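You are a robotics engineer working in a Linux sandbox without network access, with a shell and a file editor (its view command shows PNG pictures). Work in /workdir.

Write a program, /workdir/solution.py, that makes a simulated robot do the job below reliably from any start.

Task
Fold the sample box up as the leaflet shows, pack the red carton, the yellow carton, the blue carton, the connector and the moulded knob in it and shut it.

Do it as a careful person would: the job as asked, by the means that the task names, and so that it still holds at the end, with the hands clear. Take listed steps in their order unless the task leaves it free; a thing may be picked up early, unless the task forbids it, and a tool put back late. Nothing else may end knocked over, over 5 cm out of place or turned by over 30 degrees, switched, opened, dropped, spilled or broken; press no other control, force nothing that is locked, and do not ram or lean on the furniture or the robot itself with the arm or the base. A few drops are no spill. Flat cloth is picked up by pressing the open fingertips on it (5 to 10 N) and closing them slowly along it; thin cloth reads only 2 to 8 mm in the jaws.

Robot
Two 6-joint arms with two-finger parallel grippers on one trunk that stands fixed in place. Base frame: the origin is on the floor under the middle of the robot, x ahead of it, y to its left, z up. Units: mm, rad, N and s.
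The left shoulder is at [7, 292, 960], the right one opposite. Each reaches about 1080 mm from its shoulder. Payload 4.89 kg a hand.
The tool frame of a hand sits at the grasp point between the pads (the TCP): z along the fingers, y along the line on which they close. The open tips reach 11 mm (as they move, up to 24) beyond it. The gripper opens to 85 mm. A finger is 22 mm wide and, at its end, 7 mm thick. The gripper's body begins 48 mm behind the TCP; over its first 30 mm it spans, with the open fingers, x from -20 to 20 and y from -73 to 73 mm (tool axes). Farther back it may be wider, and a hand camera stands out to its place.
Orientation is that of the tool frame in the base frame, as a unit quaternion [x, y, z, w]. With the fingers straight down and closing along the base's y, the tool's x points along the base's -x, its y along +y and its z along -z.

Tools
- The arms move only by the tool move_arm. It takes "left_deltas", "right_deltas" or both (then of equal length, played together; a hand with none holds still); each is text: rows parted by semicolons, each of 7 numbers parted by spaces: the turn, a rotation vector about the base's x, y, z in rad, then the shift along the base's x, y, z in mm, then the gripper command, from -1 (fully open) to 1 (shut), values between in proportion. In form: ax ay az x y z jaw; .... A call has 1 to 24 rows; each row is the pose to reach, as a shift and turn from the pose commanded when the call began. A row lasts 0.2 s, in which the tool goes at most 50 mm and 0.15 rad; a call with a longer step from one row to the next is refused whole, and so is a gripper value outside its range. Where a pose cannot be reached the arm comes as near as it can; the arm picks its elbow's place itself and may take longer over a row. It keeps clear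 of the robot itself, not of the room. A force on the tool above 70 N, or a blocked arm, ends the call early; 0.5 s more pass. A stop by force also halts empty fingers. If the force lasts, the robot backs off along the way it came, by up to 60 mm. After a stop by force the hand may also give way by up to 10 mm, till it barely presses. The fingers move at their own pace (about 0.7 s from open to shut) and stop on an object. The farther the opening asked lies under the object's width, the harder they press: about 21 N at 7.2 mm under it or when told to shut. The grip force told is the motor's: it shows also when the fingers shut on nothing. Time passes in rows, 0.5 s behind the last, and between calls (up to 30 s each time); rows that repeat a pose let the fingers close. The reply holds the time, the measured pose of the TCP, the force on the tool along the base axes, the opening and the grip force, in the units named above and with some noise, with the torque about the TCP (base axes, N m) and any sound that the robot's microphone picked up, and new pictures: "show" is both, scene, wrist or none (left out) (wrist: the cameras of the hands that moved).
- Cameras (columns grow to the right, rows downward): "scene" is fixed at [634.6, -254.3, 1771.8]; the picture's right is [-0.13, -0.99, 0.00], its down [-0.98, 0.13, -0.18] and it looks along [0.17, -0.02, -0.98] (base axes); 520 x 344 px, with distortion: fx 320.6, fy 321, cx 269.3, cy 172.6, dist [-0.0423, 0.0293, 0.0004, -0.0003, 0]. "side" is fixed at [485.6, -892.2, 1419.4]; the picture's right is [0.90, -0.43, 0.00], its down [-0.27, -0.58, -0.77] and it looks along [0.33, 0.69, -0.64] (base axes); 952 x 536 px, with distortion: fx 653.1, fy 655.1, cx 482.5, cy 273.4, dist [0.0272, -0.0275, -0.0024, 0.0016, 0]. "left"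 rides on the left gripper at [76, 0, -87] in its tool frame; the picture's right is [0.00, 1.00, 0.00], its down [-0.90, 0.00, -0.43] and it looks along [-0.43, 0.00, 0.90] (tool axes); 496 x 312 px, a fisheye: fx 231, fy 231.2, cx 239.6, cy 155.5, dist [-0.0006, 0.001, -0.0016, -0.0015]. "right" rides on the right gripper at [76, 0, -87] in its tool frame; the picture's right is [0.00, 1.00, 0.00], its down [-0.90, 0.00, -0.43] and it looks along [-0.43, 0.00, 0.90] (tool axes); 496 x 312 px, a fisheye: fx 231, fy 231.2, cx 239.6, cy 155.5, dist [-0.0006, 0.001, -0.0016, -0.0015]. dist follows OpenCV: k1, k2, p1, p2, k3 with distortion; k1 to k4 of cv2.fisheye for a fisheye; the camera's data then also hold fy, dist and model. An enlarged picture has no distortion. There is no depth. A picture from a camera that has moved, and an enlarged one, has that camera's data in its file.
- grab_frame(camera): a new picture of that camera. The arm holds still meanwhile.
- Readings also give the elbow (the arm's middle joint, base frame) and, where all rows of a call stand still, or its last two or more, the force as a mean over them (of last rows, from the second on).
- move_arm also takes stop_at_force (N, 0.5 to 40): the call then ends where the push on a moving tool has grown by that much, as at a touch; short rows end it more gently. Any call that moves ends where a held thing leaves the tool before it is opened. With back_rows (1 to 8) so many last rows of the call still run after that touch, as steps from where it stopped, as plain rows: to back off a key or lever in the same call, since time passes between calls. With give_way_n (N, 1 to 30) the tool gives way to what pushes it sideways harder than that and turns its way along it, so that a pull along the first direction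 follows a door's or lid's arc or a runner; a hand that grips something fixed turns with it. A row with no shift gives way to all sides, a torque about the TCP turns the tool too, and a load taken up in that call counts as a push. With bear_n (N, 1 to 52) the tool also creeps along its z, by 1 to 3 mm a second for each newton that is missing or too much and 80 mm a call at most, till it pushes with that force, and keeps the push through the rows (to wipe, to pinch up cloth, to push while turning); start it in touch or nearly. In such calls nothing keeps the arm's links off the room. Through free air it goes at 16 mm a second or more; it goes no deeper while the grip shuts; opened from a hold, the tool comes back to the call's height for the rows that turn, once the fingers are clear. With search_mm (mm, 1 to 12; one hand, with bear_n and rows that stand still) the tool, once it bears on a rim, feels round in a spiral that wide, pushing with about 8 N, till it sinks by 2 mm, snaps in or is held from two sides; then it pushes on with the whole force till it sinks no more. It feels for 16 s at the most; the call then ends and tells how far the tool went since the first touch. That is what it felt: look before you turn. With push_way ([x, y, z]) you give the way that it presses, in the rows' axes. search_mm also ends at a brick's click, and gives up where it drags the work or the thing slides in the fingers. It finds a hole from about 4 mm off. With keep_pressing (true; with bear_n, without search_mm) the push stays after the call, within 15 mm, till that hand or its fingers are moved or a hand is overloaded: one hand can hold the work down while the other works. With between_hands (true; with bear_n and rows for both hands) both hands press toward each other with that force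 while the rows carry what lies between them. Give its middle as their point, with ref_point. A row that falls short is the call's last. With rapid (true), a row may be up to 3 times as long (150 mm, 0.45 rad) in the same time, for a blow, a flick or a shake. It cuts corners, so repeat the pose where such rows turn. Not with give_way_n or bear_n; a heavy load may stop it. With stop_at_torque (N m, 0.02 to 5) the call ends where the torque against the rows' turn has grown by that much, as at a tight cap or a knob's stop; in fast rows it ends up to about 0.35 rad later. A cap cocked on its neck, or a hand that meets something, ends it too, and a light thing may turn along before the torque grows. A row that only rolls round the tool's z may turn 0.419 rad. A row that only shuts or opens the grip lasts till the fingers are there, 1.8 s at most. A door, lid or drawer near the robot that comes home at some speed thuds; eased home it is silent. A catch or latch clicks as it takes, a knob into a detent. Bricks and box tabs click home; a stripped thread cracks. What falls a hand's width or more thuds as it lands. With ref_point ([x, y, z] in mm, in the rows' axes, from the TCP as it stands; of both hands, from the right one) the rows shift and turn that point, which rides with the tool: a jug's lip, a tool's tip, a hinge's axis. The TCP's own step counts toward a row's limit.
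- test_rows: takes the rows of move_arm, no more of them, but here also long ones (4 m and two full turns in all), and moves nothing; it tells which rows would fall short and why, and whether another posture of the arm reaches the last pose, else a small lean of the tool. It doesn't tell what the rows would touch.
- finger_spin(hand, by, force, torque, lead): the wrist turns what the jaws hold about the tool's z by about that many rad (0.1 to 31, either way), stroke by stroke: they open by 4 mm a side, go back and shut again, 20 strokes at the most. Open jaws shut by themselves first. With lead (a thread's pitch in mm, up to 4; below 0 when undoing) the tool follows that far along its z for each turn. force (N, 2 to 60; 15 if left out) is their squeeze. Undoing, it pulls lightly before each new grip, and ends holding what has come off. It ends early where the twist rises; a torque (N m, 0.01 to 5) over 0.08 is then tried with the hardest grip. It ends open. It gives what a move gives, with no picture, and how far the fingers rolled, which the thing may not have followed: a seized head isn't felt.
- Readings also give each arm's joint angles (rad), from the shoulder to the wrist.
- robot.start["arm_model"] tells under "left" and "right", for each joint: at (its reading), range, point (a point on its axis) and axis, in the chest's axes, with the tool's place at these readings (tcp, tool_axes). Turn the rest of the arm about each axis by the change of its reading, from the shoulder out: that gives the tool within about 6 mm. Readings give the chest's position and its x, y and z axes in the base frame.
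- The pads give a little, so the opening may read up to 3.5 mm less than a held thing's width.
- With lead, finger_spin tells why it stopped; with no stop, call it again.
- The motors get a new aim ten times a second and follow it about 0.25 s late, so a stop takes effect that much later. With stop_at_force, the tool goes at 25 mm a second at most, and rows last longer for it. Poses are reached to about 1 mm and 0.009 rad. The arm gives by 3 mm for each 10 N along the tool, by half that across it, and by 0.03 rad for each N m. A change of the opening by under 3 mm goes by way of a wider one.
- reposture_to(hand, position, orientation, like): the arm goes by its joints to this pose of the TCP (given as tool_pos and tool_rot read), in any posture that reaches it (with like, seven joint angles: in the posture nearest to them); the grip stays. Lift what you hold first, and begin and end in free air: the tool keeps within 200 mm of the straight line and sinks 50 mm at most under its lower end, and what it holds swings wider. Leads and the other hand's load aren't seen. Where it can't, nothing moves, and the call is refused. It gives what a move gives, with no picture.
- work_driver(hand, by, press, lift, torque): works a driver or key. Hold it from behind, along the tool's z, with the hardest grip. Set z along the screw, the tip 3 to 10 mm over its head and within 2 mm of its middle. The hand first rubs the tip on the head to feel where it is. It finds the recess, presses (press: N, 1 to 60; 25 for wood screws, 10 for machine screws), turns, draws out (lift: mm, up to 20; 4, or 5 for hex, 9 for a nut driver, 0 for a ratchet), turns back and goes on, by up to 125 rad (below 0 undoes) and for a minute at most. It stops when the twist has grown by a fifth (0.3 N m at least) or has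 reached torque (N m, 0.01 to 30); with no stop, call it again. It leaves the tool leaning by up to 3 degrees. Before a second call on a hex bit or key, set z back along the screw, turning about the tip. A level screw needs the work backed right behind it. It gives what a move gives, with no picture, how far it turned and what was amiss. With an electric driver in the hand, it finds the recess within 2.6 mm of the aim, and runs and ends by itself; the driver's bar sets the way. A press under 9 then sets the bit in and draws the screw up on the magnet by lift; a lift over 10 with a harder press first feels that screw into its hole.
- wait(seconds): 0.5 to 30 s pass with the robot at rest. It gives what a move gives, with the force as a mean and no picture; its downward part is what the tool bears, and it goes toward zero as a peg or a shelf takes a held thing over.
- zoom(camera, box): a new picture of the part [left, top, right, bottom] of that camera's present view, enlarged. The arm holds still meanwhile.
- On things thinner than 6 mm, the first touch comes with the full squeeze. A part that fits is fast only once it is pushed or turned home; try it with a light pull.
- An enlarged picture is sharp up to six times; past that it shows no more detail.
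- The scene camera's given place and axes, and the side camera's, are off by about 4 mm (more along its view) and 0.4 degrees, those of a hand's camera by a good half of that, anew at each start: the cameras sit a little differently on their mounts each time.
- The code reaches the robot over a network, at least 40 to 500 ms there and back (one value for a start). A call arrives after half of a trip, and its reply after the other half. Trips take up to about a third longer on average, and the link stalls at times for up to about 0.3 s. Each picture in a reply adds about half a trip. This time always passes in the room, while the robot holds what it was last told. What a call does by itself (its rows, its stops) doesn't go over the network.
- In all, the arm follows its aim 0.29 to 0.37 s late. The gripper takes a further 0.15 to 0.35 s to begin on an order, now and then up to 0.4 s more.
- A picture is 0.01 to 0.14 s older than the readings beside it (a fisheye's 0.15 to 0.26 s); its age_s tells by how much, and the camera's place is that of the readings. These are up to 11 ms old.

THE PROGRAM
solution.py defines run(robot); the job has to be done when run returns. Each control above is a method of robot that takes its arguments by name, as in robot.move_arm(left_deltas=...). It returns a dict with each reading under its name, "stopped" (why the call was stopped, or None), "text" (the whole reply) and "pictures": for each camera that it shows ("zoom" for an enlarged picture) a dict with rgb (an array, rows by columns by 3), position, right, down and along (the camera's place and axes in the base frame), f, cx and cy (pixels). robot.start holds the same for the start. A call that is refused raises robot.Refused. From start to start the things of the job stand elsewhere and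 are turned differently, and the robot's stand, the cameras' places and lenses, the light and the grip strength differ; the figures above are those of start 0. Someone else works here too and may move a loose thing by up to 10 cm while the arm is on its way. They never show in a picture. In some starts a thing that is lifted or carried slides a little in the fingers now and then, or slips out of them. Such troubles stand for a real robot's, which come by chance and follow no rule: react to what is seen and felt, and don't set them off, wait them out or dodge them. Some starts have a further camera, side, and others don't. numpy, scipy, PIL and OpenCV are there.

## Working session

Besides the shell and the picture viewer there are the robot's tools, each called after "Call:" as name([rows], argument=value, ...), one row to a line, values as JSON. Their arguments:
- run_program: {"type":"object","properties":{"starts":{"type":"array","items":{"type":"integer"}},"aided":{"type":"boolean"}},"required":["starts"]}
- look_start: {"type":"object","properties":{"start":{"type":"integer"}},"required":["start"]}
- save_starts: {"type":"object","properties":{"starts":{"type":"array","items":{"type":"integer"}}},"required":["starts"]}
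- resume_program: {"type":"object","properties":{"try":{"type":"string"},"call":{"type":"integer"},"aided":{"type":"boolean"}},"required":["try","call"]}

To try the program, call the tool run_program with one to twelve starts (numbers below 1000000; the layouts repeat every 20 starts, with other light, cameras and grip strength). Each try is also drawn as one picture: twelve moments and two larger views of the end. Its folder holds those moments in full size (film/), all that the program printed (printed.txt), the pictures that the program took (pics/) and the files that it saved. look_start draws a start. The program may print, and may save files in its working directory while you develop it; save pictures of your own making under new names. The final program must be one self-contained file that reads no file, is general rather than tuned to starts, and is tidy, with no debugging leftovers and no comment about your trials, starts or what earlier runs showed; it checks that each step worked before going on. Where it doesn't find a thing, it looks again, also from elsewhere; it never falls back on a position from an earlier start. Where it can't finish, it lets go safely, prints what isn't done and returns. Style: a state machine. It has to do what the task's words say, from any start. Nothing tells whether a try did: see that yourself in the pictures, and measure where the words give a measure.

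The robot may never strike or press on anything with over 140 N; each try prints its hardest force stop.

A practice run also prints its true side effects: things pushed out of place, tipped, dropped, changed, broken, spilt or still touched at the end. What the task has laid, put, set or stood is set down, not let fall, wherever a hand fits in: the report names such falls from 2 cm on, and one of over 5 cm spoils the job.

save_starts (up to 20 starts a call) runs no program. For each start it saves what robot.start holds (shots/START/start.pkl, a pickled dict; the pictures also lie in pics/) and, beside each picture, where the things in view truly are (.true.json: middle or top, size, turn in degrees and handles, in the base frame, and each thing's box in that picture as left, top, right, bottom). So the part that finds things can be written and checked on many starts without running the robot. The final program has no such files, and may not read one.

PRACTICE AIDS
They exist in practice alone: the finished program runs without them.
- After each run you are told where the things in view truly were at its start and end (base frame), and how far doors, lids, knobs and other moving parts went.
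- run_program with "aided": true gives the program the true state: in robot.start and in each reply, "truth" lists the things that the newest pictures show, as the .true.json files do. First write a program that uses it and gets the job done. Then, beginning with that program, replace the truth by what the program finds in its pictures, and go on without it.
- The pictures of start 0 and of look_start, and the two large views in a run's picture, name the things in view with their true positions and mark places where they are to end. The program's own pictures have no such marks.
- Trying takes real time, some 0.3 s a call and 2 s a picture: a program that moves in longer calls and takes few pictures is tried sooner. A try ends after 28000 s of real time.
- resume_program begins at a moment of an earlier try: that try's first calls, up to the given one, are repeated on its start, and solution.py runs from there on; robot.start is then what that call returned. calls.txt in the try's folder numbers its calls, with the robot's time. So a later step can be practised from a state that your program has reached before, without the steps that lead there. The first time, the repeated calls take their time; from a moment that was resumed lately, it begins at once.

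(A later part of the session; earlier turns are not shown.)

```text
truly, at the end (base frame, mm): sample box middle [758.0, -171.0, 741.0], turned 90.0 degrees; red carton middle [737.0, -124.0, 751.0], turned 90.0 degrees; sample box inside top [756.0, -171.0, 743.0], turned 90.0 degrees; yellow carton middle [738.0, -173.0, 751.0], turned 89.0 degrees; blue carton middle [739.0, -221.0, 751.0], turned -91.0 degrees; connector middle [781.0, -143.0, 751.0], turned -90.0 degrees; moulded knob middle [781.0, -211.0, 751.0], turned 158.0 degrees; sample box left back ear middle [697.0, -234.0, 762.0], turned to 89.3 degrees (shut 90.0, open 0.0); sample box left lid wing middle [752.0, -253.0, 764.0], turned to 92.2 degrees (shut 90.0, open 0.0); sample box back wall middle [693.0, -171.0, 762.0], turned to 87.1 degrees (shut 90.0, open 0.0); sample box left side middle [758.0, -258.0, 762.0], turned to 89.6 degrees (shut 90.0, open 0.0); sample box lid middle [751.0, -171.0, 780.0], turned to 95.6 degrees (shut 90.0, open 0.0)
truly, parts that move: sample box right front ear turns from 90 (shut) to 0 (open) degrees: -0 at the start, -8.8 to 139.3 on the way, 89.5 at the end; sample box left front ear turns from 90 (shut) to 0 (open) degrees: -0 at the start, -6.2 to 140.9 on the way, 89.5 at the end; sample box inner wall turns from 90 (shut) to 0 (open) degrees: -0 at the start, -0 to 123.6 on the way, 90.8 at the end; sample box right side turns from 90 (shut) to 0 (open) degrees: 0 at the start, 0 to 138.5 on the way, 89.6 at the end; sample box wall top turns from 90 (shut) to 0 (open) degrees: -0 at the start, -0 to 91.4 on the way, 89.9 at the end; sample box front wall turns from 90 (shut) to 0 (open) degrees: -0 at the start, -1.3 to 91.6 on the way, 89.4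 at the end; sample box left side turns from 90 (shut) to 0 (open) degrees: 0 at the start, -0.2 to 137.3 on the way, 89.6 at the end; sample box right back ear turns from 90 (shut) to 0 (open) degrees: 0 at the start, -8.8 to 158.6 on the way, 89.3 at the end
Trouble in packing the things: stopped in row 16 (right hand): the held thing left the tool; the commanded pose is now the measured one
The box is folded, packed and shut.

start 704: the program ran to its end; ended at 671 s after 240 calls; force stops 0; side effects: none; picture: runs/065_start704/film.png
truly, at the start (base frame, mm): sample box middle [773.0, -259.0, 741.0], turned -107.0 degrees; red carton middle [696.0, -574.0, 748.0], turned -166.0 degrees; sample box inside top [774.0, -260.0, 743.0], turned -107.0 degrees; yellow carton middle [949.0, -558.0, 748.0], turned 15.0 degrees; blue carton middle [838.0, -489.0, 748.0], turned 67.0 degrees; connector middle [886.0, -7.0, 748.0], turned -174.0 degrees; moulded knob middle [679.0, -46.0, 748.0], turned 88.0 degrees; sample box right front ear middle [658.0, -335.0, 741.0], turned to -0.0 degrees (shut 90.0, open 0.0); sample box right side middle [741.0, -361.0, 741.0], turned to 0.0 degrees (shut 90.0, open 0.0); black thumb nut middle [812.0, 214.0, 754.0], turned -180.0 degrees; sample box left front ear middle [722.0, -131.0, 741.0], turned to -0.0 degrees (shut 90.0, open 0.0); spacer sleeve middle [863.0, 164.0, 756.0], turned -90.0 degrees; sample box inner wall middle [647.0, -219.0, 741.0], turned to 0.0 degrees (shut 90.0, open 0.0); sample box wall top middle [669.0, -226.0, 741.0], turned to -0.0 degrees (shut 90.0, open 0.0); sample box right back ear middle [821.0, -386.0, 741.0], turned to 0.0 degrees (shut 90.0, open 0.0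); sample box front wall middle [692.0, -234.0, 741.0], turned to -0.0 degrees (shut 90.0, open 0.0)
truly, at the end (base frame, mm): sample box middle [760.0, -172.0, 741.0], turned 90.0 degrees; red carton middle [742.0, -123.0, 751.0], turned -91.0 degrees; sample box inside top [759.0, -172.0, 743.0], turned 90.0 degrees; yellow carton middle [741.0, -172.0, 751.0], turned 90.0 degrees; blue carton middle [741.0, -221.0, 751.0], turned 90.0 degrees; connector middle [784.0, -143.0, 751.0], turned -90.0 degrees; moulded knob middle [783.0, -211.0, 751.0], turned 59.0 degrees; sample box left back ear middle [699.0, -235.0, 762.0], turned to 89.3 degrees (shut 90.0, open 0.0); sample box left lid wing middle [755.0, -254.0, 764.0], turned to 89.2 degrees (shut 90.0, open 0.0); sample box left side middle [760.0, -259.0, 762.0], turned to 89.7 degrees (shut 90.0, open 0.0); sample box back wall middle [695.0, -172.0, 762.0], turned to 87.1 degrees (shut 90.0, open 0.0)
truly, parts that move: sample box right front ear turns from 90 (shut) to 0 (open) degrees: -0 at the start, -11.4 to 138.6 on the way, 89.5 at the end; sample box right side turns from 90 (shut) to 0 (open) degrees: 0 at the start, 0 to 139.7 on the way, 89.7 at the end; sample box left front ear turns from 90 (shut) to 0 (open) degrees: -0 at the start, -5.5 to 139.8 on the way, 89.5 at the end; sample box inner wall turns from 90 (shut) to 0 (open) degrees: 0 at the start, 0 to 123.7 on the way, 91.5 at the end; sample box wall top turns from 90 (shut) to 0 (open) degrees: -0 at the start, -0 to 89.5 on the way, 89.1 at the end; sample box right back ear turns from 90 (shut) to 0 (open) degrees: 0 at the start, -11.4 to 157.3 on the way, 89.3 at the end; sample box front wall turns from 90 (shut) to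 0 (open) degrees: -0 at the start, -0.1 to 91.1 on the way, 89.4 at the end; sample box back wall turns from 90 (shut) to 0 (open) degrees: -0 at the start, -0.2 to 90.6 on the way, 87.1 at the end
Trouble in packing the things: the connector does not lie as it seemed to
The box is folded, packed and shut.

start 705: the program ran to its end; ended at 666 s after 226 calls; force stops 0; side effects: none; picture: runs/065_start705/film.png
truly, at the start (base frame, mm): sample box middle [744.0, -167.0, 741.0], turned -65.0 degrees; red carton middle [838.0, -485.0, 748.0], turned 11.0 degrees; sample box inside top [746.0, -166.0, 743.0], turned -65.0 degrees; yellow carton middle [968.0, -483.0, 748.0], turned -162.0 degrees; blue carton middle [689.0, -434.0, 748.0], turned -20.0 degrees; connector middle [722.0, 81.0, 748.0], turned 4.0 degrees; moulded knob middle [682.0, 30.0, 748.0], turned -99.0 degrees; sample box right front ear middle [710.0, -300.0, 741.0], turned to -0.0 degrees (shut 90.0, open 0.0); sample box inner wall middle [624.0, -222.0, 741.0], turned to 0.0 degrees (shut 90.0, open 0.0); sample box wall top middle [646.0, -212.0, 741.0], turned to -0.0 degrees (shut 90.0, open 0.0); sample box front wall middle [667.0, -202.0, 741.0], turned to -0.0 degrees (shut 90.0, open 0.0); sample box right side middle [789.0, -264.0, 741.0], turned to 0.0 degrees (shut 90.0, open 0.0); sample box left front ear middle [621.0, -106.0, 741.0], turned to -0.0 degrees (shut 90.0, open 0.0); sample box left side middle [700.0, -69.0, 741.0], turned to 0.0 degrees (shut 90.0, open 0.0); sample box left back ear middle [776.0, -35.0, 741.0], turned to 0.0 degrees (shut 90.0, open 0.0)
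truly, at the end (base frame, mm): sample box middle [757.0, -169.0, 741.0], turned 89.0 degrees; red carton middle [738.0, -119.0, 751.0], turned 89.0 degrees; sample box inside top [756.0, -169.0, 743.0], turned 89.0 degrees; yellow carton middle [738.0, -169.0, 751.0], turned -91.0 degrees; blue carton middle [737.0, -221.0, 751.0], turned 90.0 degrees; connector middle [782.0, -142.0, 751.0], turned 89.0 degrees; moulded knob middle [782.0, -211.0, 751.0], turned -130.0 degrees; sample box left back ear middle [695.0, -232.0, 762.0], turned to 89.3 degrees (shut 90.0, open 0.0); sample box left lid wing middle [751.0, -251.0, 764.0], turned to 92.0 degrees (shut 90.0, open 0.0); sample box left side middle [756.0, -256.0, 762.0], turned to 89.6 degrees (shut 90.0, open 0.0); sample box back wall middle [692.0, -168.0, 762.0], turned to 87.1 degrees (shut 90.0, open 0.0); sample box lid middle [750.0, -169.0, 780.0], turned to 95.6 degrees (shut 90.0, open 0.0)
truly, parts that move: sample box right front ear turns from 90 (shut) to 0 (open) degrees: -0 at the start, -7.5 to 140 on the way, 89.5 at the end; sample box inner wall turns from 90 (shut) to 0 (open) degrees: 0 at the start, 0 to 111 on the way, 89 at the end; sample box wall top turns from 90 (shut) to 0 (open) degrees: -0 at the start, -0 to 91.6 on the way, 91.6 at the end; sample box front wall turns from 90 (shut) to 0 (open) degrees: -0 at the start, -0.4 to 91.4 on the way, 89.4 at the end; sample box right side turns from 90 (shut) to 0 (open) degrees: 0 at the start, 0 to 137.9 on the way, 89.6 at the end; sample box left front ear turns from 90 (shut) to 0 (open) degrees: -0 at the start, -3.7 to 138.2 on the way, 89.5 at the end; sample box left side turns from 90 (shut) to 0 (open) degrees: 0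 at the start, -0.1 to 136.5 on the way, 89.6 at the end; sample box left back ear turns from 90 (shut) to 0 (open) degrees: 0 at the start, -4.4 to 155 on the way, 89.3 at the end
The box is folded, packed and shut.

start 706: the program ran to its end; ended at 650 s after 235 calls; force stops 0; side effects: none; picture: runs/065_start706/film.png
truly, at the start (base frame, mm): sample box middle [764.0, -194.0, 741.0], turned -113.0 degrees; red carton middle [712.0, -459.0, 748.0], turned 6.0 degrees; sample box inside top [766.0, -195.0, 743.0], turned -113.0 degrees; yellow carton middle [814.0, -401.0, 748.0], turned -164.0 degrees; blue carton middle [951.0, -470.0, 748.0], turned -27.0 degrees; connector middle [730.0, 29.0, 748.0], turned 31.0 degrees; moulded knob middle [851.0, 14.0, 748.0], turned -86.0 degrees; sample box left front ear middle [727.0, -62.0, 741.0], turned to -0.0 degrees (shut 90.0, open 0.0); sample box inner wall middle [642.0, -142.0, 741.0], turned to 0.0 degrees (shut 90.0, open 0.0); sample box wall top middle [664.0, -152.0, 741.0], turned to -0.0 degrees (shut 90.0, open 0.0); sample box front wall middle [686.0, -161.0, 741.0], turned to -0.0 degrees (shut 90.0, open 0.0); sample box left side middle [806.0, -96.0, 741.0], turned to 0.0 degrees (shut 90.0, open 0.0); sample box right front ear middle [643.0, -259.0, 741.0], turned to -0.0 degrees (shut 90.0, open 0.0); sample box left back ear middle [883.0, -129.0, 741.0], turned to 0.0 degrees (shut 90.0, open 0.0); spacer sleeve middle [863.0, 264.0, 756.0], turned -90.0 degrees; sample box right side middle [722.0, -293.0, 741.0], turned to 0.0 degrees (shut 90.0, open 0.0)
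truly, at the end (base frame, mm): sample box middle [759.0, -172.0, 741.0], turned 90.0 degrees; red carton middle [739.0, -121.0, 751.0], turned 89.0 degrees; sample box inside top [757.0, -172.0, 743.0], turned 90.0 degrees; yellow carton middle [738.0, -172.0, 751.0], turned -89.0 degrees; blue carton middle [739.0, -221.0, 751.0], turned 90.0 degrees; connector middle [783.0, -142.0, 751.0], turned 90.0 degrees; moulded knob middle [781.0, -211.0, 751.0], turned -116.0 degrees; sample box left back ear middle [698.0, -235.0, 762.0], turned to 89.4 degrees (shut 90.0, open 0.0)
truly, parts that move: sample box left front ear turns from 90 (shut) to 0 (open) degrees: -0 at the start, -8.6 to 140.3 on the way, 89.5 at the end; sample box inner wall turns from 90 (shut) to 0 (open) degrees: 0 at the start, 0 to 124 on the way, 91.2 at the end; sample box wall top turns from 90 (shut) to 0 (open) degrees: -0 at the start, -0 to 89.7 on the way, 89.4 at the end; sample box front wall turns from 90 (shut) to 0 (open) degrees: -0 at the start, -0.1 to 91.6 on the way, 89.4 at the end; sample box left side turns from 90 (shut) to 0 (open) degrees: 0 at the start, -0.2 to 138.4 on the way, 89.7 at the end; sample box right front ear turns from 90 (shut) to 0 (open) degrees: -0 at the start, -8.1 to 139.4 on the way, 89.5 at the end; sample box left back ear turns from 90 (shut) to 0 (open) degrees: 0 at the start, -8.6 to 161.7 on the way, 89.4 at the end; sample box right side turns from 90 (shut) to 0 (open) degrees: 0 at the start, 0 to 138.4 on the way, 89.7 at the end
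The box is folded, packed and shut.

start 707: the program ran to its end; ended at 681 s after 242 calls; force stops 0; side effects: none; picture: runs/065_start707/film.png
truly, at the start (base frame, mm): sample box middle [756.0, -293.0, 741.0], turned -61.0 degrees; red carton middle [835.0, -491.0, 748.0], turned -43.0 degrees; sample box inside top [758.0, -292.0, 743.0], turned -61.0 degrees; yellow carton middle [653.0, -489.0, 748.0], turned -42.0 degrees; blue carton middle [896.0, -422.0, 748.0], turned 158.0 degrees; connector middle [829.0, 10.0, 748.0], turned 12.0 degrees; moulded knob middle [869.0, -42.0, 748.0], turned 153.0 degrees; sample box inner wall middle [641.0, -357.0, 741.0], turned to 0.0 degrees (shut 90.0, open 0.0); sample box wall top middle [661.0, -345.0, 741.0], turned to -0.0 degrees (shut 90.0, open 0.0); sample box front wall middle [682.0, -334.0, 741.0], turned to -0.0 degrees (shut 90.0, open 0.0); sample box right front ear middle [733.0, -428.0, 741.0], turned to -0.0 degrees (shut 90.0, open 0.0); sample box left front ear middle [629.0, -241.0, 741.0], turned to -0.0 degrees (shut 90.0, open 0.0); sample box right side middle [808.0, -386.0, 741.0], turned to 0.0 degrees (shut 90.0, open 0.0); sample box left side middle [705.0, -199.0, 741.0], turned to 0.0 degrees (shut 90.0, open 0.0); sample box left back ear middle [778.0, -158.0, 741.0], turned to 0.0 degrees (shut 90.0, open 0.0); sample box back wall middle [831.0, -251.0, 741.0], turned to -0.0 degrees (shut 90.0, open 0.0)
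truly, at the end (base frame, mm): sample box middle [754.0, -172.0, 741.0], turned 90.0 degrees; red carton middle [735.0, -123.0, 751.0], turned 90.0 degrees; sample box inside top [753.0, -172.0, 743.0], turned 90.0 degrees; yellow carton middle [734.0, -174.0, 751.0], turned 89.0 degrees; blue carton middle [737.0, -223.0, 751.0], turned -91.0 degrees; connector middle [779.0, -144.0, 751.0], turned 89.0 degrees; moulded knob middle [776.0, -214.0, 751.0], turned 122.0 degrees; sample box left back ear middle [693.0, -235.0, 762.0], turned to 89.3 degrees (shut 90.0, open 0.0); sample box left lid wing middle [749.0, -255.0, 765.0], turned to 88.5 degrees (shut 90.0, open 0.0); sample box left side middle [754.0, -259.0, 762.0], turned to 89.7 degrees (shut 90.0, open 0.0); sample box back wall middle [689.0, -172.0, 762.0], turned to 87.1 degrees (shut 90.0, open 0.0)
truly, parts that move: sample box inner wall turns from 90 (shut) to 0 (open) degrees: 0 at the start, 0 to 109.2 on the way, 89.5 at the end; sample box wall top turns from 90 (shut) to 0 (open) degrees: -0 at the start, -0 to 91.2 on the way, 91.1 at the end; sample box front wall turns from 90 (shut) to 0 (open) degrees: -0 at the start, -1.2 to 91.2 on the way, 89.4 at the end; sample box right front ear turns from 90 (shut) to 0 (open) degrees: -0 at the start, -9 to 140.5 on the way, 89.5 at the end; sample box left front ear turns from 90 (shut) to 0 (open) degrees: -0 at the start, -11.9 to 139 on the way, 89.5 at the end; sample box right side turns from 90 (shut) to 0 (open) degrees: 0 at the start, 0 to 138.6 on the way, 89.7 at the end; sample box left side turns from 90 (shut) to 0 (open) degrees: 0 at the start, -0.2 to 139.9 on the way, 89.7 at the end; sample box left back ear turns from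 90 (shut) to 0 (open) degrees: 0 at the start, -11.9 to 160.3 on the way, 89.3 at the end
Trouble in packing the things: the yellow carton does not lie as it seemed to
The box is folded, packed and shut.

start 708: the program ran to its end; ended at 660 s after 230 calls; force stops 0; side effects: none; picture: runs/065_start708/film.png
truly, at the start (base frame, mm): sample box middle [744.0, -184.0, 741.0], turned -94.0 degrees; red carton middle [942.0, -517.0, 748.0], turned -93.0 degrees; sample box inside top [745.0, -184.0, 743.0], turned -94.0 degrees; yellow carton middle [650.0, -349.0, 748.0], turned -66.0 degrees; blue carton middle [853.0, -366.0, 748.0], turned -17.0 degrees; connector middle [943.0, -33.0, 748.0], turned 5.0 degrees; moulded knob middle [761.0, 34.0, 748.0], turned 83.0 degrees; sample box right front ear middle [650.0, -284.0, 741.0], turned to -0.0 degrees (shut 90.0, open 0.0); sample box inner wall middle [612.0, -174.0, 741.0], turned to 0.0 degrees (shut 90.0, open 0.0); sample box wall top middle [635.0, -176.0, 741.0], turned to -0.0 degrees (shut 90.0, open 0.0); sample box front wall middle [659.0, -178.0, 741.0], turned to -0.0 degrees (shut 90.0, open 0.0); sample box right side middle [736.0, -291.0, 741.0], turned to 0.0 degrees (shut 90.0, open 0.0); sample box left front ear middle [665.0, -71.0, 741.0], turned to -0.0 degrees (shut 90.0, open 0.0); sample box left side middle [752.0, -77.0, 741.0], turned to 0.0 degrees (shut 90.0, open 0.0); sample box right back ear middle [820.0, -297.0, 741.0], turned to 0.0 degrees (shut 90.0, open 0.0); sample box back wall middle [828.0, -190.0, 741.0], turned to -0.0 degrees (shut 90.0, open 0.0)
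truly, at the end (base frame, mm): sample box middle [757.0, -171.0, 741.0], turned 90.0 degrees; red carton middle [737.0, -123.0, 751.0], turned 90.0 degrees; sample box inside top [755.0, -171.0, 743.0], turned 90.0 degrees; yellow carton middle [737.0, -171.0, 751.0], turned 90.0 degrees; blue carton middle [737.0, -222.0, 751.0], turned 90.0 degrees; connector middle [780.0, -142.0, 751.0], turned 90.0 degrees; moulded knob middle [780.0, -209.0, 751.0], turned 54.0 degrees; sample box left back ear middle [696.0, -234.0, 762.0], turned to 89.3 degrees (shut 90.0, open 0.0); sample box back wall middle [692.0, -170.0, 762.0], turned to 87.0 degrees (shut 90.0, open 0.0); sample box left lid wing middle [752.0, -253.0, 766.0], turned to 87.3 degrees (shut 90.0, open 0.0); sample box left side middle [756.0, -257.0, 762.0], turned to 89.4 degrees (shut 90.0, open 0.0); sample box lid middle [750.0, -171.0, 781.0], turned to 94.5 degrees (shut 90.0, open 0.0); sample box right back ear middle [696.0, -107.0, 762.0], turned to 89.3 degrees (shut 90.0, open 0.0); sample box left front ear middle [817.0, -232.0, 762.0], turned to 89.5 degrees (shut 90.0, open 0.0); sample box wall top middle [818.0, -171.0, 783.0], turned to 88.5 degrees (shut 90.0, open 0.0); sample box lid flap middle [810.0, -171.0, 763.0], turned to 83.1 degrees (shut 90.0, open 0.0)
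truly, parts that move: sample box right front ear turns from 90 (shut) to 0 (open) degrees: -0 at the start, -9.3 to 139.8 on the way, 89.5 at the end; sample box inner wall turns from 90 (shut) to 0 (open) degrees: 0 at the start, 0 to 122.2 on the way, 92.1 at the end; sample box wall top turns from 90 (shut) to 0 (open) degrees: -0 at the start, -0 to 89.2 on the way, 88.5 at the end; sample box front wall turns from 90 (shut) to 0 (open) degrees: -0 at the start, -0.1 to 91.6 on the way, 89.4 at the end; sample box right side turns from 90 (shut) to 0 (open) degrees: 0 at the start, -0.1 to 138.7 on the way, 89.5 at the end; sample box left front ear turns from 90 (shut) to 0 (open) degrees: -0 at the start, -3.2 to 140.6 on the way, 89.5 at the end; sample box left side turns from 90 (shut) to 0 (open) degrees: 0 at the start, -0.2 to 135.9 on the way, 89.4 at the end; sample box right back ear turns from 90 (shut) to 0 (open) degrees: 0 at the start, -9.2 to 158 on the way, 89.3 at the end
The box is folded, packed and shut.

start 709: the program ran to its end; ended at 730 s after 245 calls; force stops 0; side effects: none; picture: runs/065_start709/film.png
truly, at the start (base frame, mm): sample box middle [809.0, -278.0, 741.0], turned -86.0 degrees; red carton middle [885.0, -552.0, 748.0], turned -89.0 degrees; sample box inside top [811.0, -278.0, 743.0], turned -86.0 degrees; yellow carton middle [793.0, -528.0, 748.0], turned 176.0 degrees; blue carton middle [865.0, -454.0, 748.0], turned 109.0 degrees; connector middle [1034.0, -114.0, 748.0], turned 61.0 degrees; moulded knob middle [836.0, 54.0, 748.0], turned -164.0 degrees; sample box right front ear middle [731.0, -391.0, 741.0], turned to -0.0 degrees (shut 90.0, open 0.0); sample box inner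 wall middle [677.0, -288.0, 741.0], turned to 0.0 degrees (shut 90.0, open 0.0); sample box wall top middle [701.0, -287.0, 741.0], turned to -0.0 degrees (shut 90.0, open 0.0); sample box front wall middle [724.0, -285.0, 741.0], turned to -0.0 degrees (shut 90.0, open 0.0); sample box right side middle [817.0, -385.0, 741.0], turned to 0.0 degrees (shut 90.0, open 0.0); sample box left front ear middle [715.0, -178.0, 741.0], turned to -0.0 degrees (shut 90.0, open 0.0); sample box left side middle [801.0, -171.0, 741.0], turned to 0.0 degrees (shut 90.0, open 0.0); sample box right back ear middle [901.0, -379.0, 741.0], turned to 0.0 degrees (shut 90.0, open 0.0); sample box back wall middle [893.0, -272.0, 741.0], turned to -0.0 degrees (shut 90.0, open 0.0)
truly, at the end (base frame, mm): sample box middle [757.0, -170.0, 741.0], turned 89.0 degrees; red carton middle [740.0, -122.0, 751.0], turned 90.0 degrees; sample box inside top [756.0, -170.0, 743.0], turned 89.0 degrees; yellow carton middle [740.0, -171.0, 751.0], turned -91.0 degrees; blue carton middle [737.0, -219.0, 751.0], turned -91.0 degrees; connector middle [783.0, -144.0, 751.0], turned 90.0 degrees; moulded knob middle [781.0, -209.0, 751.0], turned 165.0 degrees; sample box left back ear middle [696.0, -233.0, 762.0], turned to 89.4 degrees (shut 90.0, open 0.0); sample box left lid wing middle [751.0, -252.0, 764.0], turned to 88.9 degrees (shut 90.0, open 0.0); sample box left side middle [756.0, -257.0, 762.0], turned to 89.7 degrees (shut 90.0, open 0.0); sample box back wall middle [692.0, -170.0, 762.0], turned to 87.1 degrees (shut 90.0, open 0.0); sample box lid middle [750.0, -170.0, 780.0], turned to 95.6 degrees (shut 90.0, open 0.0)
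truly, parts that move: sample box right front ear turns from 90 (shut) to 0 (open) degrees: -0 at the start, -8.5 to 140.4 on the way, 89.5 at the end; sample box inner wall turns from 90 (shut) to 0 (open) degrees: 0 at the start, 0 to 109.6 on the way, 88.6 at the end; sample box wall top turns from 90 (shut) to 0 (open) degrees: -0 at the start, -0 to 92 on the way, 92 at the end; sample box front wall turns from 90 (shut) to 0 (open) degrees: -0 at the start, -0 to 91.5 on the way, 89.4 at the end; sample box right side turns from 90 (shut) to 0 (open) degrees: 0 at the start, 0 to 138.4 on the way, 89.7 at the end; sample box left front ear turns from 90 (shut) to 0 (open) degrees: -0 at the start, -2.4 to 143.5 on the way, 89.5 at the end; sample box left side turns from 90 (shut) to 0 (open) degrees: 0 at the start, -0.2 to 135.5 on the way, 89.7 at the end; sample box right back ear turns from 90 (shut) to 0 (open) degrees: 0 at the start, -8.5 to 157.6 on the way, 89.4 at the end
The box is folded, packed and shut.

start 710: the program ran to its end; ended at 724 s after 258 calls; force stops 0; side effects: none; picture: runs/065_start710/film.png
truly, at the start (base frame, mm): sample box middle [816.0, -285.0, 741.0], turned -72.0 degrees; red carton middle [767.0, -501.0, 748.0], turned -78.0 degrees; sample box inside top [818.0, -285.0, 743.0], turned -72.0 degrees; yellow carton middle [926.0, -453.0, 748.0], turned -95.0 degrees; blue carton middle [1041.0, -446.0, 748.0], turned 142.0 degrees; connector middle [771.0, -110.0, 748.0], turned 84.0 degrees; moulded knob middle [901.0, 16.0, 748.0], turned -141.0 degrees; sample box right front ear middle [767.0, -414.0, 741.0], turned to -0.0 degrees (shut 90.0, open 0.0); sample box inner wall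 middle [691.0, -326.0, 741.0], turned to 0.0 degrees (shut 90.0, open 0.0); sample box wall top middle [713.0, -319.0, 741.0], turned to -0.0 degrees (shut 90.0, open 0.0); sample box front wall middle [736.0, -312.0, 741.0], turned to -0.0 degrees (shut 90.0, open 0.0); sample box right side middle [849.0, -387.0, 741.0], turned to 0.0 degrees (shut 90.0, open 0.0); sample box left front ear middle [701.0, -210.0, 741.0], turned to -0.0 degrees (shut 90.0, open 0.0); sample box right back ear middle [929.0, -361.0, 741.0], turned to 0.0 degrees (shut 90.0, open 0.0)
truly, at the end (base frame, mm): sample box middle [760.0, -167.0, 741.0], turned 89.0 degrees; red carton middle [743.0, -120.0, 751.0], turned 90.0 degrees; sample box inside top [758.0, -167.0, 743.0], turned 89.0 degrees; yellow carton middle [741.0, -168.0, 751.0], turned -91.0 degrees; blue carton middle [741.0, -218.0, 751.0], turned -91.0 degrees; connector middle [785.0, -140.0, 751.0], turned 90.0 degrees; moulded knob middle [781.0, -208.0, 751.0], turned -172.0 degrees; sample box left back ear middle [698.0, -230.0, 762.0], turned to 89.3 degrees (shut 90.0, open 0.0); sample box left lid wing middle [754.0, -250.0, 766.0], turned to 88.7 degrees (shut 90.0, open 0.0); sample box left side middle [759.0, -254.0, 762.0], turned to 89.4 degrees (shut 90.0, open 0.0)
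truly, parts that move: sample box right front ear turns from 90 (shut) to 0 (open) degrees: -0 at the start, -7.6 to 140.1 on the way, 89.5 at the end; sample box inner wall turns from 90 (shut) to 0 (open) degrees: 0 at the start, 0 to 107.9 on the way, 89.5 at the end; sample box wall top turns from 90 (shut) to 0 (open) degrees: -0 at the start, -0 to 91.1 on the way, 91.1 at the end; sample box front wall turns from 90 (shut) to 0 (open) degrees: -0 at the start, -0.1 to 91.6 on the way, 89.3 at the end; sample box right side turns from 90 (shut) to 0 (open) degrees: 0 at the start, -0.1 to 138 on the way, 89.4 at the end; sample box left front ear turns from 90 (shut) to 0 (open) degrees: -0 at the start, -7 to 139.8 on the way, 89.5 at the end; sample box right back ear turns from 90 (shut) to 0 (open) degrees: 0 at the start, -7.6 to 158.5 on the way, 89.3 at the end; sample box back wall turns from 90 (shut) to 0 (open) degrees: -0 at the start, -0.2 to 90.7 on the way, 87 at the end
Trouble in packing the things: stopped in row 7 (right hand): the held thing left the tool; the commanded pose is now the measured one
The box is folded, packed and shut.

start 711: the program ran to its end; ended at 703 s after 240 calls; force stops 0; side effects: none; picture: runs/065_start711/film.png
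truly, at the start (base frame, mm): sample box middle [746.0, -198.0, 741.0], turned -105.0 degrees; red carton middle [849.0, -391.0, 748.0], turned -39.0 degrees; sample box inside top [748.0, -198.0, 743.0], turned -105.0 degrees; yellow carton middle [920.0, -407.0, 748.0], turned -94.0 degrees; blue carton middle [687.0, -492.0, 748.0], turned -179.0 degrees; connector middle [754.0, 22.0, 748.0], turned 46.0 degrees; moulded knob middle [666.0, 25.0, 748.0], turned 123.0 degrees; sample box left front ear middle [690.0, -73.0, 741.0], turned to -0.0 degrees (shut 90.0, open 0.0); sample box left side middle [774.0, -94.0, 741.0], turned to 0.0 degrees (shut 90.0, open 0.0); sample box inner wall middle [619.0, -165.0, 741.0], turned to 0.0 degrees (shut 90.0, open 0.0); sample box wall top middle [641.0, -171.0, 741.0], turned to -0.0 degrees (shut 90.0, open 0.0); sample box front wall middle [664.0, -177.0, 741.0], turned to -0.0 degrees (shut 90.0, open 0.0); sample box left back ear middle [855.0, -116.0, 741.0], turned to 0.0 degrees (shut 90.0, open 0.0); sample box right front ear middle [636.0, -280.0, 741.0], turned to -0.0 degrees (shut 90.0, open 0.0); spacer sleeve middle [863.0, 264.0, 756.0], turned -90.0 degrees; sample box right side middle [719.0, -302.0, 741.0], turned to 0.0 degrees (shut 90.0, open 0.0)
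truly, at the end (base frame, mm): sample box middle [756.0, -172.0, 741.0], turned 90.0 degrees; red carton middle [734.0, -125.0, 751.0], turned 90.0 degrees; sample box inside top [754.0, -172.0, 743.0], turned 90.0 degrees; yellow carton middle [735.0, -172.0, 751.0], turned -90.0 degrees; blue carton middle [736.0, -220.0, 751.0], turned -90.0 degrees; connector middle [778.0, -145.0, 751.0], turned 90.0 degrees; moulded knob middle [779.0, -213.0, 751.0], turned 93.0 degrees; sample box left back ear middle [696.0, -235.0, 762.0], turned to 92.6 degrees (shut 90.0, open 0.0); sample box left lid wing middle [750.0, -254.0, 764.0], turned to 88.5 degrees (shut 90.0, open 0.0); sample box left side middle [755.0, -259.0, 762.0], turned to 89.7 degrees (shut 90.0, open 0.0); sample box back wall middle [691.0, -172.0, 762.0], turned to 87.6 degrees (shut 90.0, open 0.0)
truly, parts that move: sample box left front ear turns from 90 (shut) to 0 (open) degrees: -0 at the start, -12.9 to 142.1 on the way, 89.5 at the end; sample box left side turns from 90 (shut) to 0 (open) degrees: 0 at the start, -0.2 to 140.6 on the way, 89.7 at the end; sample box inner wall turns from 90 (shut) to 0 (open) degrees: 0 at the start, 0 to 109.6 on the way, 89.1 at the end; sample box wall top turns from 90 (shut) to 0 (open) degrees: -0 at the start, -0 to 91.5 on the way, 91.5 at the end; sample box front wall turns from 90 (shut) to 0 (open) degrees: -0 at the start, -0.1 to 91.1 on the way, 89.3 at the end; sample box left back ear turns from 90 (shut) to 0 (open) degrees: 0 at the start, -13.2 to 164.8 on the way, 92.6 at the end; sample box right front ear turns from 90 (shut) to 0 (open) degrees: -0 at the start, -14.1 to 139.8 on the way, 89.5 at the end; sample box right side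 turns from 90 (shut) to 0 (open) degrees: 0 at the start, 0 to 141.2 on the way, 89.7 at the end
Trouble in packing the things: stopped in row 14 (right hand): the held thing left the tool; the commanded pose is now the measured one
The box is folded, packed and shut.
```

```bash
cd /workdir && cmp solution.py solution_065.py && echo "solution.py = solution_065.py"; cat dev/endmont.py; python3 dev/endmont.py 065; ls -la /tmp/end_065.png
```

```text
solution.py = solution_065.py
import sys,glob,os,re
from PIL import Image,ImageDraw
import numpy as np
runs=sorted(glob.glob('runs/%s_start*'%sys.argv[1]))
W,H=200,150
out=Image.new('RGB',(4*2*W,((len(runs)+3)//4)*2*H+0))
out=Image.new('RGB',(6*300,((len(runs)+2)//3)*230))
for i,r in enumerate(runs):
    for j,h in enumerate(('left','right')):
        f=sorted(glob.glob(r+'/pics/*_%s.png'%h))[-1]
        im=Image.open(f).convert('RGB'); a=np.array(im).astype(float)
        m=(a[...,0]-a[...,2]>0.22*a[...,0]+8)
        from scipy import ndimage
        lab,n=ndimage.label(ndimage.binary_opening(m,iterations=2))
        best=max(range(1,n+1),key=lambda k:(lab==k).sum()-30*np.hypot(*(np.array(ndimage.center_of_mass(lab==k))-[130,248])))
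        cy,cx=ndimage.center_of_mass(lab==best)
        c=im.crop((int(cx-100),int(cy-77),int(cx+100),int(cy+77))).resize((300,230),Image.LANCZOS)
        ImageDraw.Draw(c).text((4,4),r.split('start')[1]+' '+h,fill=(255,0,0))
        out.paste(c,(((i%3)*2+j)*300,(i//3)*230))
out.save('/tmp/end_%s.png'%sys.argv[1])
-rw-r--r-- 1 agent agent 1745572 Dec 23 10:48 /tmp/end_065.png
```

View /tmp/end_065.png

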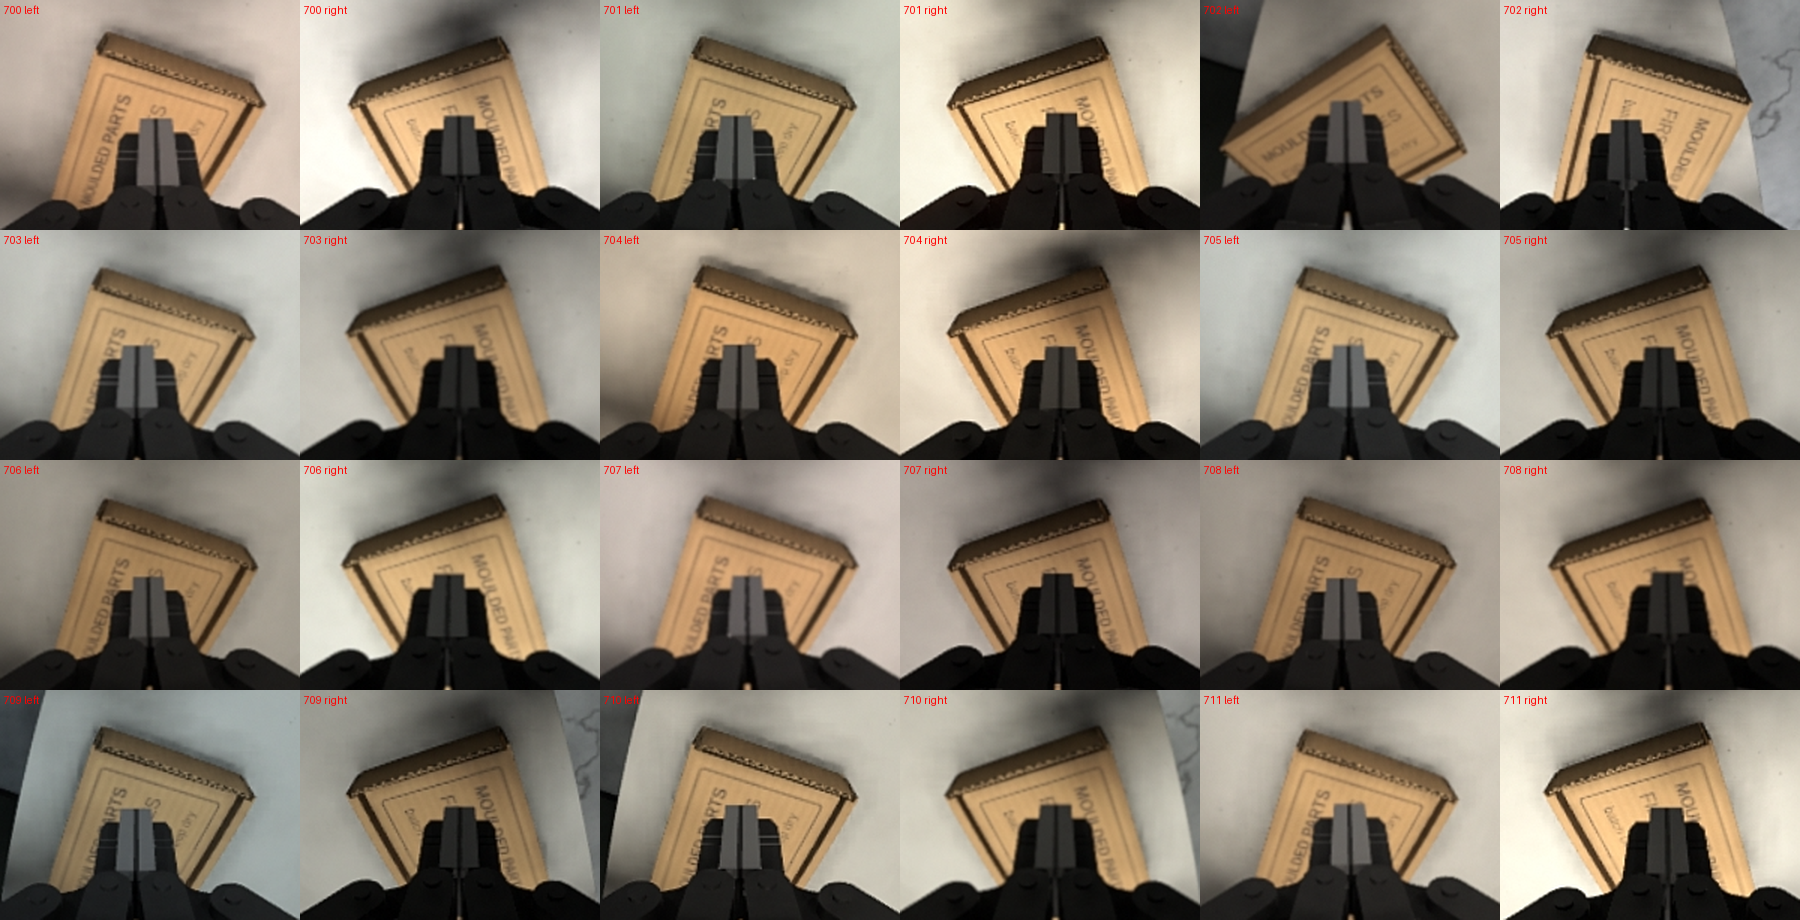

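Call:
run_program(starts=[712,713,714,715,716,717,718,719,722,731,744,756])

```text
start 712: the program ran to its end; ended at 653 s after 236 calls; force stops 0; side effects: none; picture: runs/066_start712/film.png
truly, at the start (base frame, mm): sample box middle [787.0, -258.0, 741.0], turned -101.0 degrees; red carton middle [832.0, -524.0, 748.0], turned -10.0 degrees; sample box inside top [789.0, -258.0, 743.0], turned -101.0 degrees; yellow carton middle [920.0, -451.0, 748.0], turned -162.0 degrees; blue carton middle [738.0, -463.0, 748.0], turned 61.0 degrees; connector middle [775.0, 19.0, 748.0], turned 135.0 degrees; moulded knob middle [896.0, -25.0, 748.0], turned -145.0 degrees; sample box right front ear middle [682.0, -346.0, 741.0], turned to -0.0 degrees (shut 90.0, open 0.0); sample box inner wall middle [658.0, -233.0, 741.0], turned to 0.0 degrees (shut 90.0, open 0.0); sample box wall top middle [681.0, -237.0, 741.0], turned to -0.0 degrees (shut 90.0, open 0.0); sample box left front ear middle [723.0, -136.0, 741.0], turned to -0.0 degrees (shut 90.0, open 0.0); sample box front wall middle [704.0, -242.0, 741.0], turned to -0.0 degrees (shut 90.0, open 0.0); sample box right side middle [767.0, -363.0, 741.0], turned to 0.0 degrees (shut 90.0, open 0.0); sample box left side middle [808.0, -153.0, 741.0], turned to 0.0 degrees (shut 90.0, open 0.0)
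truly, at the end (base frame, mm): sample box middle [757.0, -172.0, 741.0], turned 90.0 degrees; red carton middle [738.0, -122.0, 751.0], turned 90.0 degrees; sample box inside top [755.0, -172.0, 743.0], turned 90.0 degrees; yellow carton middle [740.0, -173.0, 751.0], turned -90.0 degrees; blue carton middle [739.0, -221.0, 751.0], turned 90.0 degrees; connector middle [783.0, -142.0, 751.0], turned -89.0 degrees; moulded knob middle [784.0, -211.0, 751.0], turned -174.0 degrees; sample box left back ear middle [696.0, -235.0, 762.0], turned to 89.3 degrees (shut 90.0, open 0.0); sample box back wall middle [692.0, -172.0, 762.0], turned to 87.1 degrees (shut 90.0, open 0.0); sample box left lid wing middle [751.0, -253.0, 764.0], turned to 92.5 degrees (shut 90.0, open 0.0); sample box left side middle [757.0, -258.0, 762.0], turned to 89.6 degrees (shut 90.0, open 0.0); sample box lid middle [750.0, -172.0, 780.0], turned to 95.6 degrees (shut 90.0, open 0.0)
truly, parts that move: sample box right front ear turns from 90 (shut) to 0 (open) degrees: -0 at the start, -8.9 to 140.5 on the way, 89.5 at the end; sample box inner wall turns from 90 (shut) to 0 (open) degrees: 0 at the start, 0 to 109.6 on the way, 89.4 at the end; sample box wall top turns from 90 (shut) to 0 (open) degrees: -0 at the start, -0 to 91.2 on the way, 91.2 at the end; sample box left front ear turns from 90 (shut) to 0 (open) degrees: -0 at the start, -11.2 to 139.5 on the way, 89.5 at the end; sample box front wall turns from 90 (shut) to 0 (open) degrees: -0 at the start, -0 to 91.5 on the way, 89.3 at the end; sample box right side turns from 90 (shut) to 0 (open) degrees: 0 at the start, -0.1 to 138.6 on the way, 89.6 at the end; sample box left side turns from 90 (shut) to 0 (open) degrees: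 0 at the start, -0.2 to 139.5 on the way, 89.6 at the end; sample box back wall turns from 90 (shut) to 0 (open) degrees: -0 at the start, -0.2 to 90.7 on the way, 87.1 at the end
The box is folded, packed and shut.

start 713: the program ran to its end; ended at 699 s after 240 calls; force stops 0; side effects: none; picture: runs/066_start713/film.png
truly, at the start (base frame, mm): sample box middle [741.0, -267.0, 741.0], turned -83.0 degrees; red carton middle [785.0, -448.0, 748.0], turned -39.0 degrees; sample box inside top [743.0, -267.0, 743.0], turned -83.0 degrees; yellow carton middle [858.0, -424.0, 748.0], turned 36.0 degrees; blue carton middle [965.0, -403.0, 748.0], turned -79.0 degrees; connector middle [730.0, -20.0, 748.0], turned 37.0 degrees; moulded knob middle [801.0, 35.0, 748.0], turned 103.0 degrees; sample box right front ear middle [669.0, -384.0, 741.0], turned to -0.0 degrees (shut 90.0, open 0.0); sample box left front ear middle [642.0, -172.0, 741.0], turned to -0.0 degrees (shut 90.0, open 0.0); sample box left side middle [728.0, -161.0, 741.0], turned to 0.0 degrees (shut 90.0, open 0.0); sample box inner wall middle [610.0, -284.0, 741.0], turned to -0.0 degrees (shut 90.0, open 0.0); spacer sleeve middle [863.0, 264.0, 756.0], turned -90.0 degrees; black thumb nut middle [812.0, 314.0, 754.0], turned -180.0 degrees; sample box wall top middle [634.0, -281.0, 741.0], turned to -0.0 degrees (shut 90.0, open 0.0); sample box left back ear middle [811.0, -151.0, 741.0], turned to 0.0 degrees (shut 90.0, open 0.0); sample box front wall middle [657.0, -278.0, 741.0], turned to -0.0 degrees (shut 90.0, open 0.0)
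truly, at the end (base frame, mm): sample box middle [758.0, -174.0, 741.0], turned 89.0 degrees; red carton middle [740.0, -125.0, 751.0], turned 89.0 degrees; sample box inside top [756.0, -174.0, 743.0], turned 89.0 degrees; yellow carton middle [739.0, -174.0, 751.0], turned 89.0 degrees; blue carton middle [739.0, -221.0, 751.0], turned 90.0 degrees; connector middle [784.0, -149.0, 751.0], turned 89.0 degrees; moulded knob middle [783.0, -213.0, 751.0], turned 73.0 degrees; sample box left back ear middle [696.0, -237.0, 762.0], turned to 89.3 degrees (shut 90.0, open 0.0)
truly, parts that move: sample box right front ear turns from 90 (shut) to 0 (open) degrees: -0 at the start, -13.7 to 145.4 on the way, 89.5 at the end; sample box left front ear turns from 90 (shut) to 0 (open) degrees: -0 at the start, -5.2 to 141.2 on the way, 89.5 at the end; sample box left side turns from 90 (shut) to 0 (open) degrees: 0 at the start, -0.2 to 136.8 on the way, 89.5 at the end; sample box inner wall turns from 90 (shut) to 0 (open) degrees: -0 at the start, -0 to 107.6 on the way, 89.8 at the end; sample box wall top turns from 90 (shut) to 0 (open) degrees: -0 at the start, -0 to 91.9 on the way, 90.6 at the end; sample box left back ear turns from 90 (shut) to 0 (open) degrees: 0 at the start, -5.2 to 160.6 on the way, 89.3 at the end; sample box front wall turns from 90 (shut) to 0 (open) degrees: -0 at the start, -0.1 to 91 on the way, 89.3 at the end; sample box right side turns from 90 (shut) to 0 (open) degrees: 0 at the start, 0 to 141 on the way, 89.5 at the end
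Trouble in turning the tray round: stopped in row 17 (right hand): the held thing left the tool; the commanded pose is now the measured one
The box is folded, packed and shut.

start 714: the program ran to its end; ended at 676 s after 241 calls; force stops 0; side effects: none; picture: runs/066_start714/film.png
truly, at the start (base frame, mm): sample box middle [822.0, -231.0, 741.0], turned -36.0 degrees; red carton middle [697.0, -441.0, 748.0], turned -159.0 degrees; sample box inside top [823.0, -229.0, 743.0], turned -36.0 degrees; yellow carton middle [805.0, -445.0, 748.0], turned -19.0 degrees; blue carton middle [1017.0, -347.0, 748.0], turned -9.0 degrees; connector middle [780.0, 104.0, 748.0], turned -172.0 degrees; moulded knob middle [773.0, 41.0, 748.0], turned -132.0 degrees; sample box left front ear middle [685.0, -237.0, 741.0], turned to 0.0 degrees (shut 90.0, open 0.0); sample box inner wall middle [744.0, -337.0, 741.0], turned to 0.0 degrees (shut 90.0, open 0.0); sample box wall top middle [758.0, -318.0, 741.0], turned to 0.0 degrees (shut 90.0, open 0.0); black thumb nut middle [812.0, 314.0, 754.0], turned 180.0 degrees; sample box front wall middle [772.0, -299.0, 741.0], turned to -0.0 degrees (shut 90.0, open 0.0); sample box left back ear middle [786.0, -100.0, 741.0], turned to 0.0 degrees (shut 90.0, open 0.0); spacer sleeve middle [863.0, 264.0, 756.0], turned -90.0 degrees; sample box left lid wing middle [842.0, -39.0, 741.0], turned to 0.0 degrees (shut 90.0, open 0.0)
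truly, at the end (base frame, mm): sample box middle [760.0, -168.0, 741.0], turned 90.0 degrees; red carton middle [741.0, -117.0, 751.0], turned -91.0 degrees; sample box inside top [759.0, -168.0, 743.0], turned 90.0 degrees; yellow carton middle [742.0, -168.0, 751.0], turned 89.0 degrees; blue carton middle [741.0, -219.0, 751.0], turned 89.0 degrees; connector middle [786.0, -140.0, 751.0], turned -91.0 degrees; moulded knob middle [781.0, -207.0, 751.0], turned -162.0 degrees; sample box left back ear middle [699.0, -231.0, 762.0], turned to 89.3 degrees (shut 90.0, open 0.0); sample box left lid wing middle [755.0, -248.0, 765.0], turned to 95.4 degrees (shut 90.0, open 0.0); sample box left side middle [760.0, -255.0, 762.0], turned to 89.5 degrees (shut 90.0, open 0.0); sample box back wall middle [695.0, -167.0, 762.0], turned to 87.2 degrees (shut 90.0, open 0.0)
truly, parts that move: sample box left front ear turns from 90 (shut) to 0 (open) degrees: 0 at the start, -0.3 to 141.2 on the way, 89.5 at the end; sample box inner wall turns from 90 (shut) to 0 (open) degrees: 0 at the start, 0 to 122.6 on the way, 91.5 at the end; sample box wall top turns from 90 (shut) to 0 (open) degrees: 0 at the start, 0 to 89.6 on the way, 88.9 at the end; sample box front wall turns from 90 (shut) to 0 (open) degrees: -0 at the start, -0.1 to 91.7 on the way, 89.3 at the end; sample box left back ear turns from 90 (shut) to 0 (open) degrees: 0 at the start, -0.3 to 158.3 on the way, 89.3 at the end; sample box left lid wing turns from 90 (shut) to 0 (open) degrees: 0 at the start, 0 to 165.2 on the way, 95.4 at the end; sample box back wall turns from 90 (shut) to 0 (open) degrees: 0 at the start, -0.2 to 90.7 on the way, 87.2 at the end; sample box right side turns from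 90 (shut) to 0 (open) degrees: 0 at the start, -0.1 to 138.2 on the way, 89.5 at the end
Trouble in packing the things: the blue carton does not lie as it seemed to
The box is folded, packed and shut.

start 715: the program ran to its end; ended at 757 s after 247 calls; force stops 0; side effects: none; picture: runs/066_start715/film.png
truly, at the start (base frame, mm): sample box middle [799.0, -242.0, 741.0], turned -119.0 degrees; red carton middle [737.0, -418.0, 748.0], turned -24.0 degrees; sample box inside top [800.0, -243.0, 743.0], turned -119.0 degrees; yellow carton middle [652.0, -357.0, 748.0], turned 73.0 degrees; blue carton middle [840.0, -515.0, 748.0], turned 97.0 degrees; connector middle [834.0, -25.0, 748.0], turned -126.0 degrees; moulded knob middle [708.0, -46.0, 748.0], turned -101.0 degrees; sample box right side middle [747.0, -336.0, 741.0], turned to 0.0 degrees (shut 90.0, open 0.0); sample box right front ear middle [671.0, -293.0, 741.0], turned to -0.0 degrees (shut 90.0, open 0.0); sample box right back ear middle [820.0, -376.0, 741.0], turned to 0.0 degrees (shut 90.0, open 0.0); sample box right lid wing middle [897.0, -408.0, 741.0], turned to 0.0 degrees (shut 90.0, open 0.0); sample box front wall middle [725.0, -201.0, 741.0], turned to -0.0 degrees (shut 90.0, open 0.0); sample box wall top middle [704.0, -189.0, 741.0], turned to -0.0 degrees (shut 90.0, open 0.0); sample box inner wall middle [683.0, -178.0, 741.0], turned to 0.0 degrees (shut 90.0, open 0.0); sample box left front ear middle [776.0, -107.0, 741.0], turned to -0.0 degrees (shut 90.0, open 0.0); sample box back wall middle [873.0, -284.0, 741.0], turned to -0.0 degrees (shut 90.0, open 0.0)
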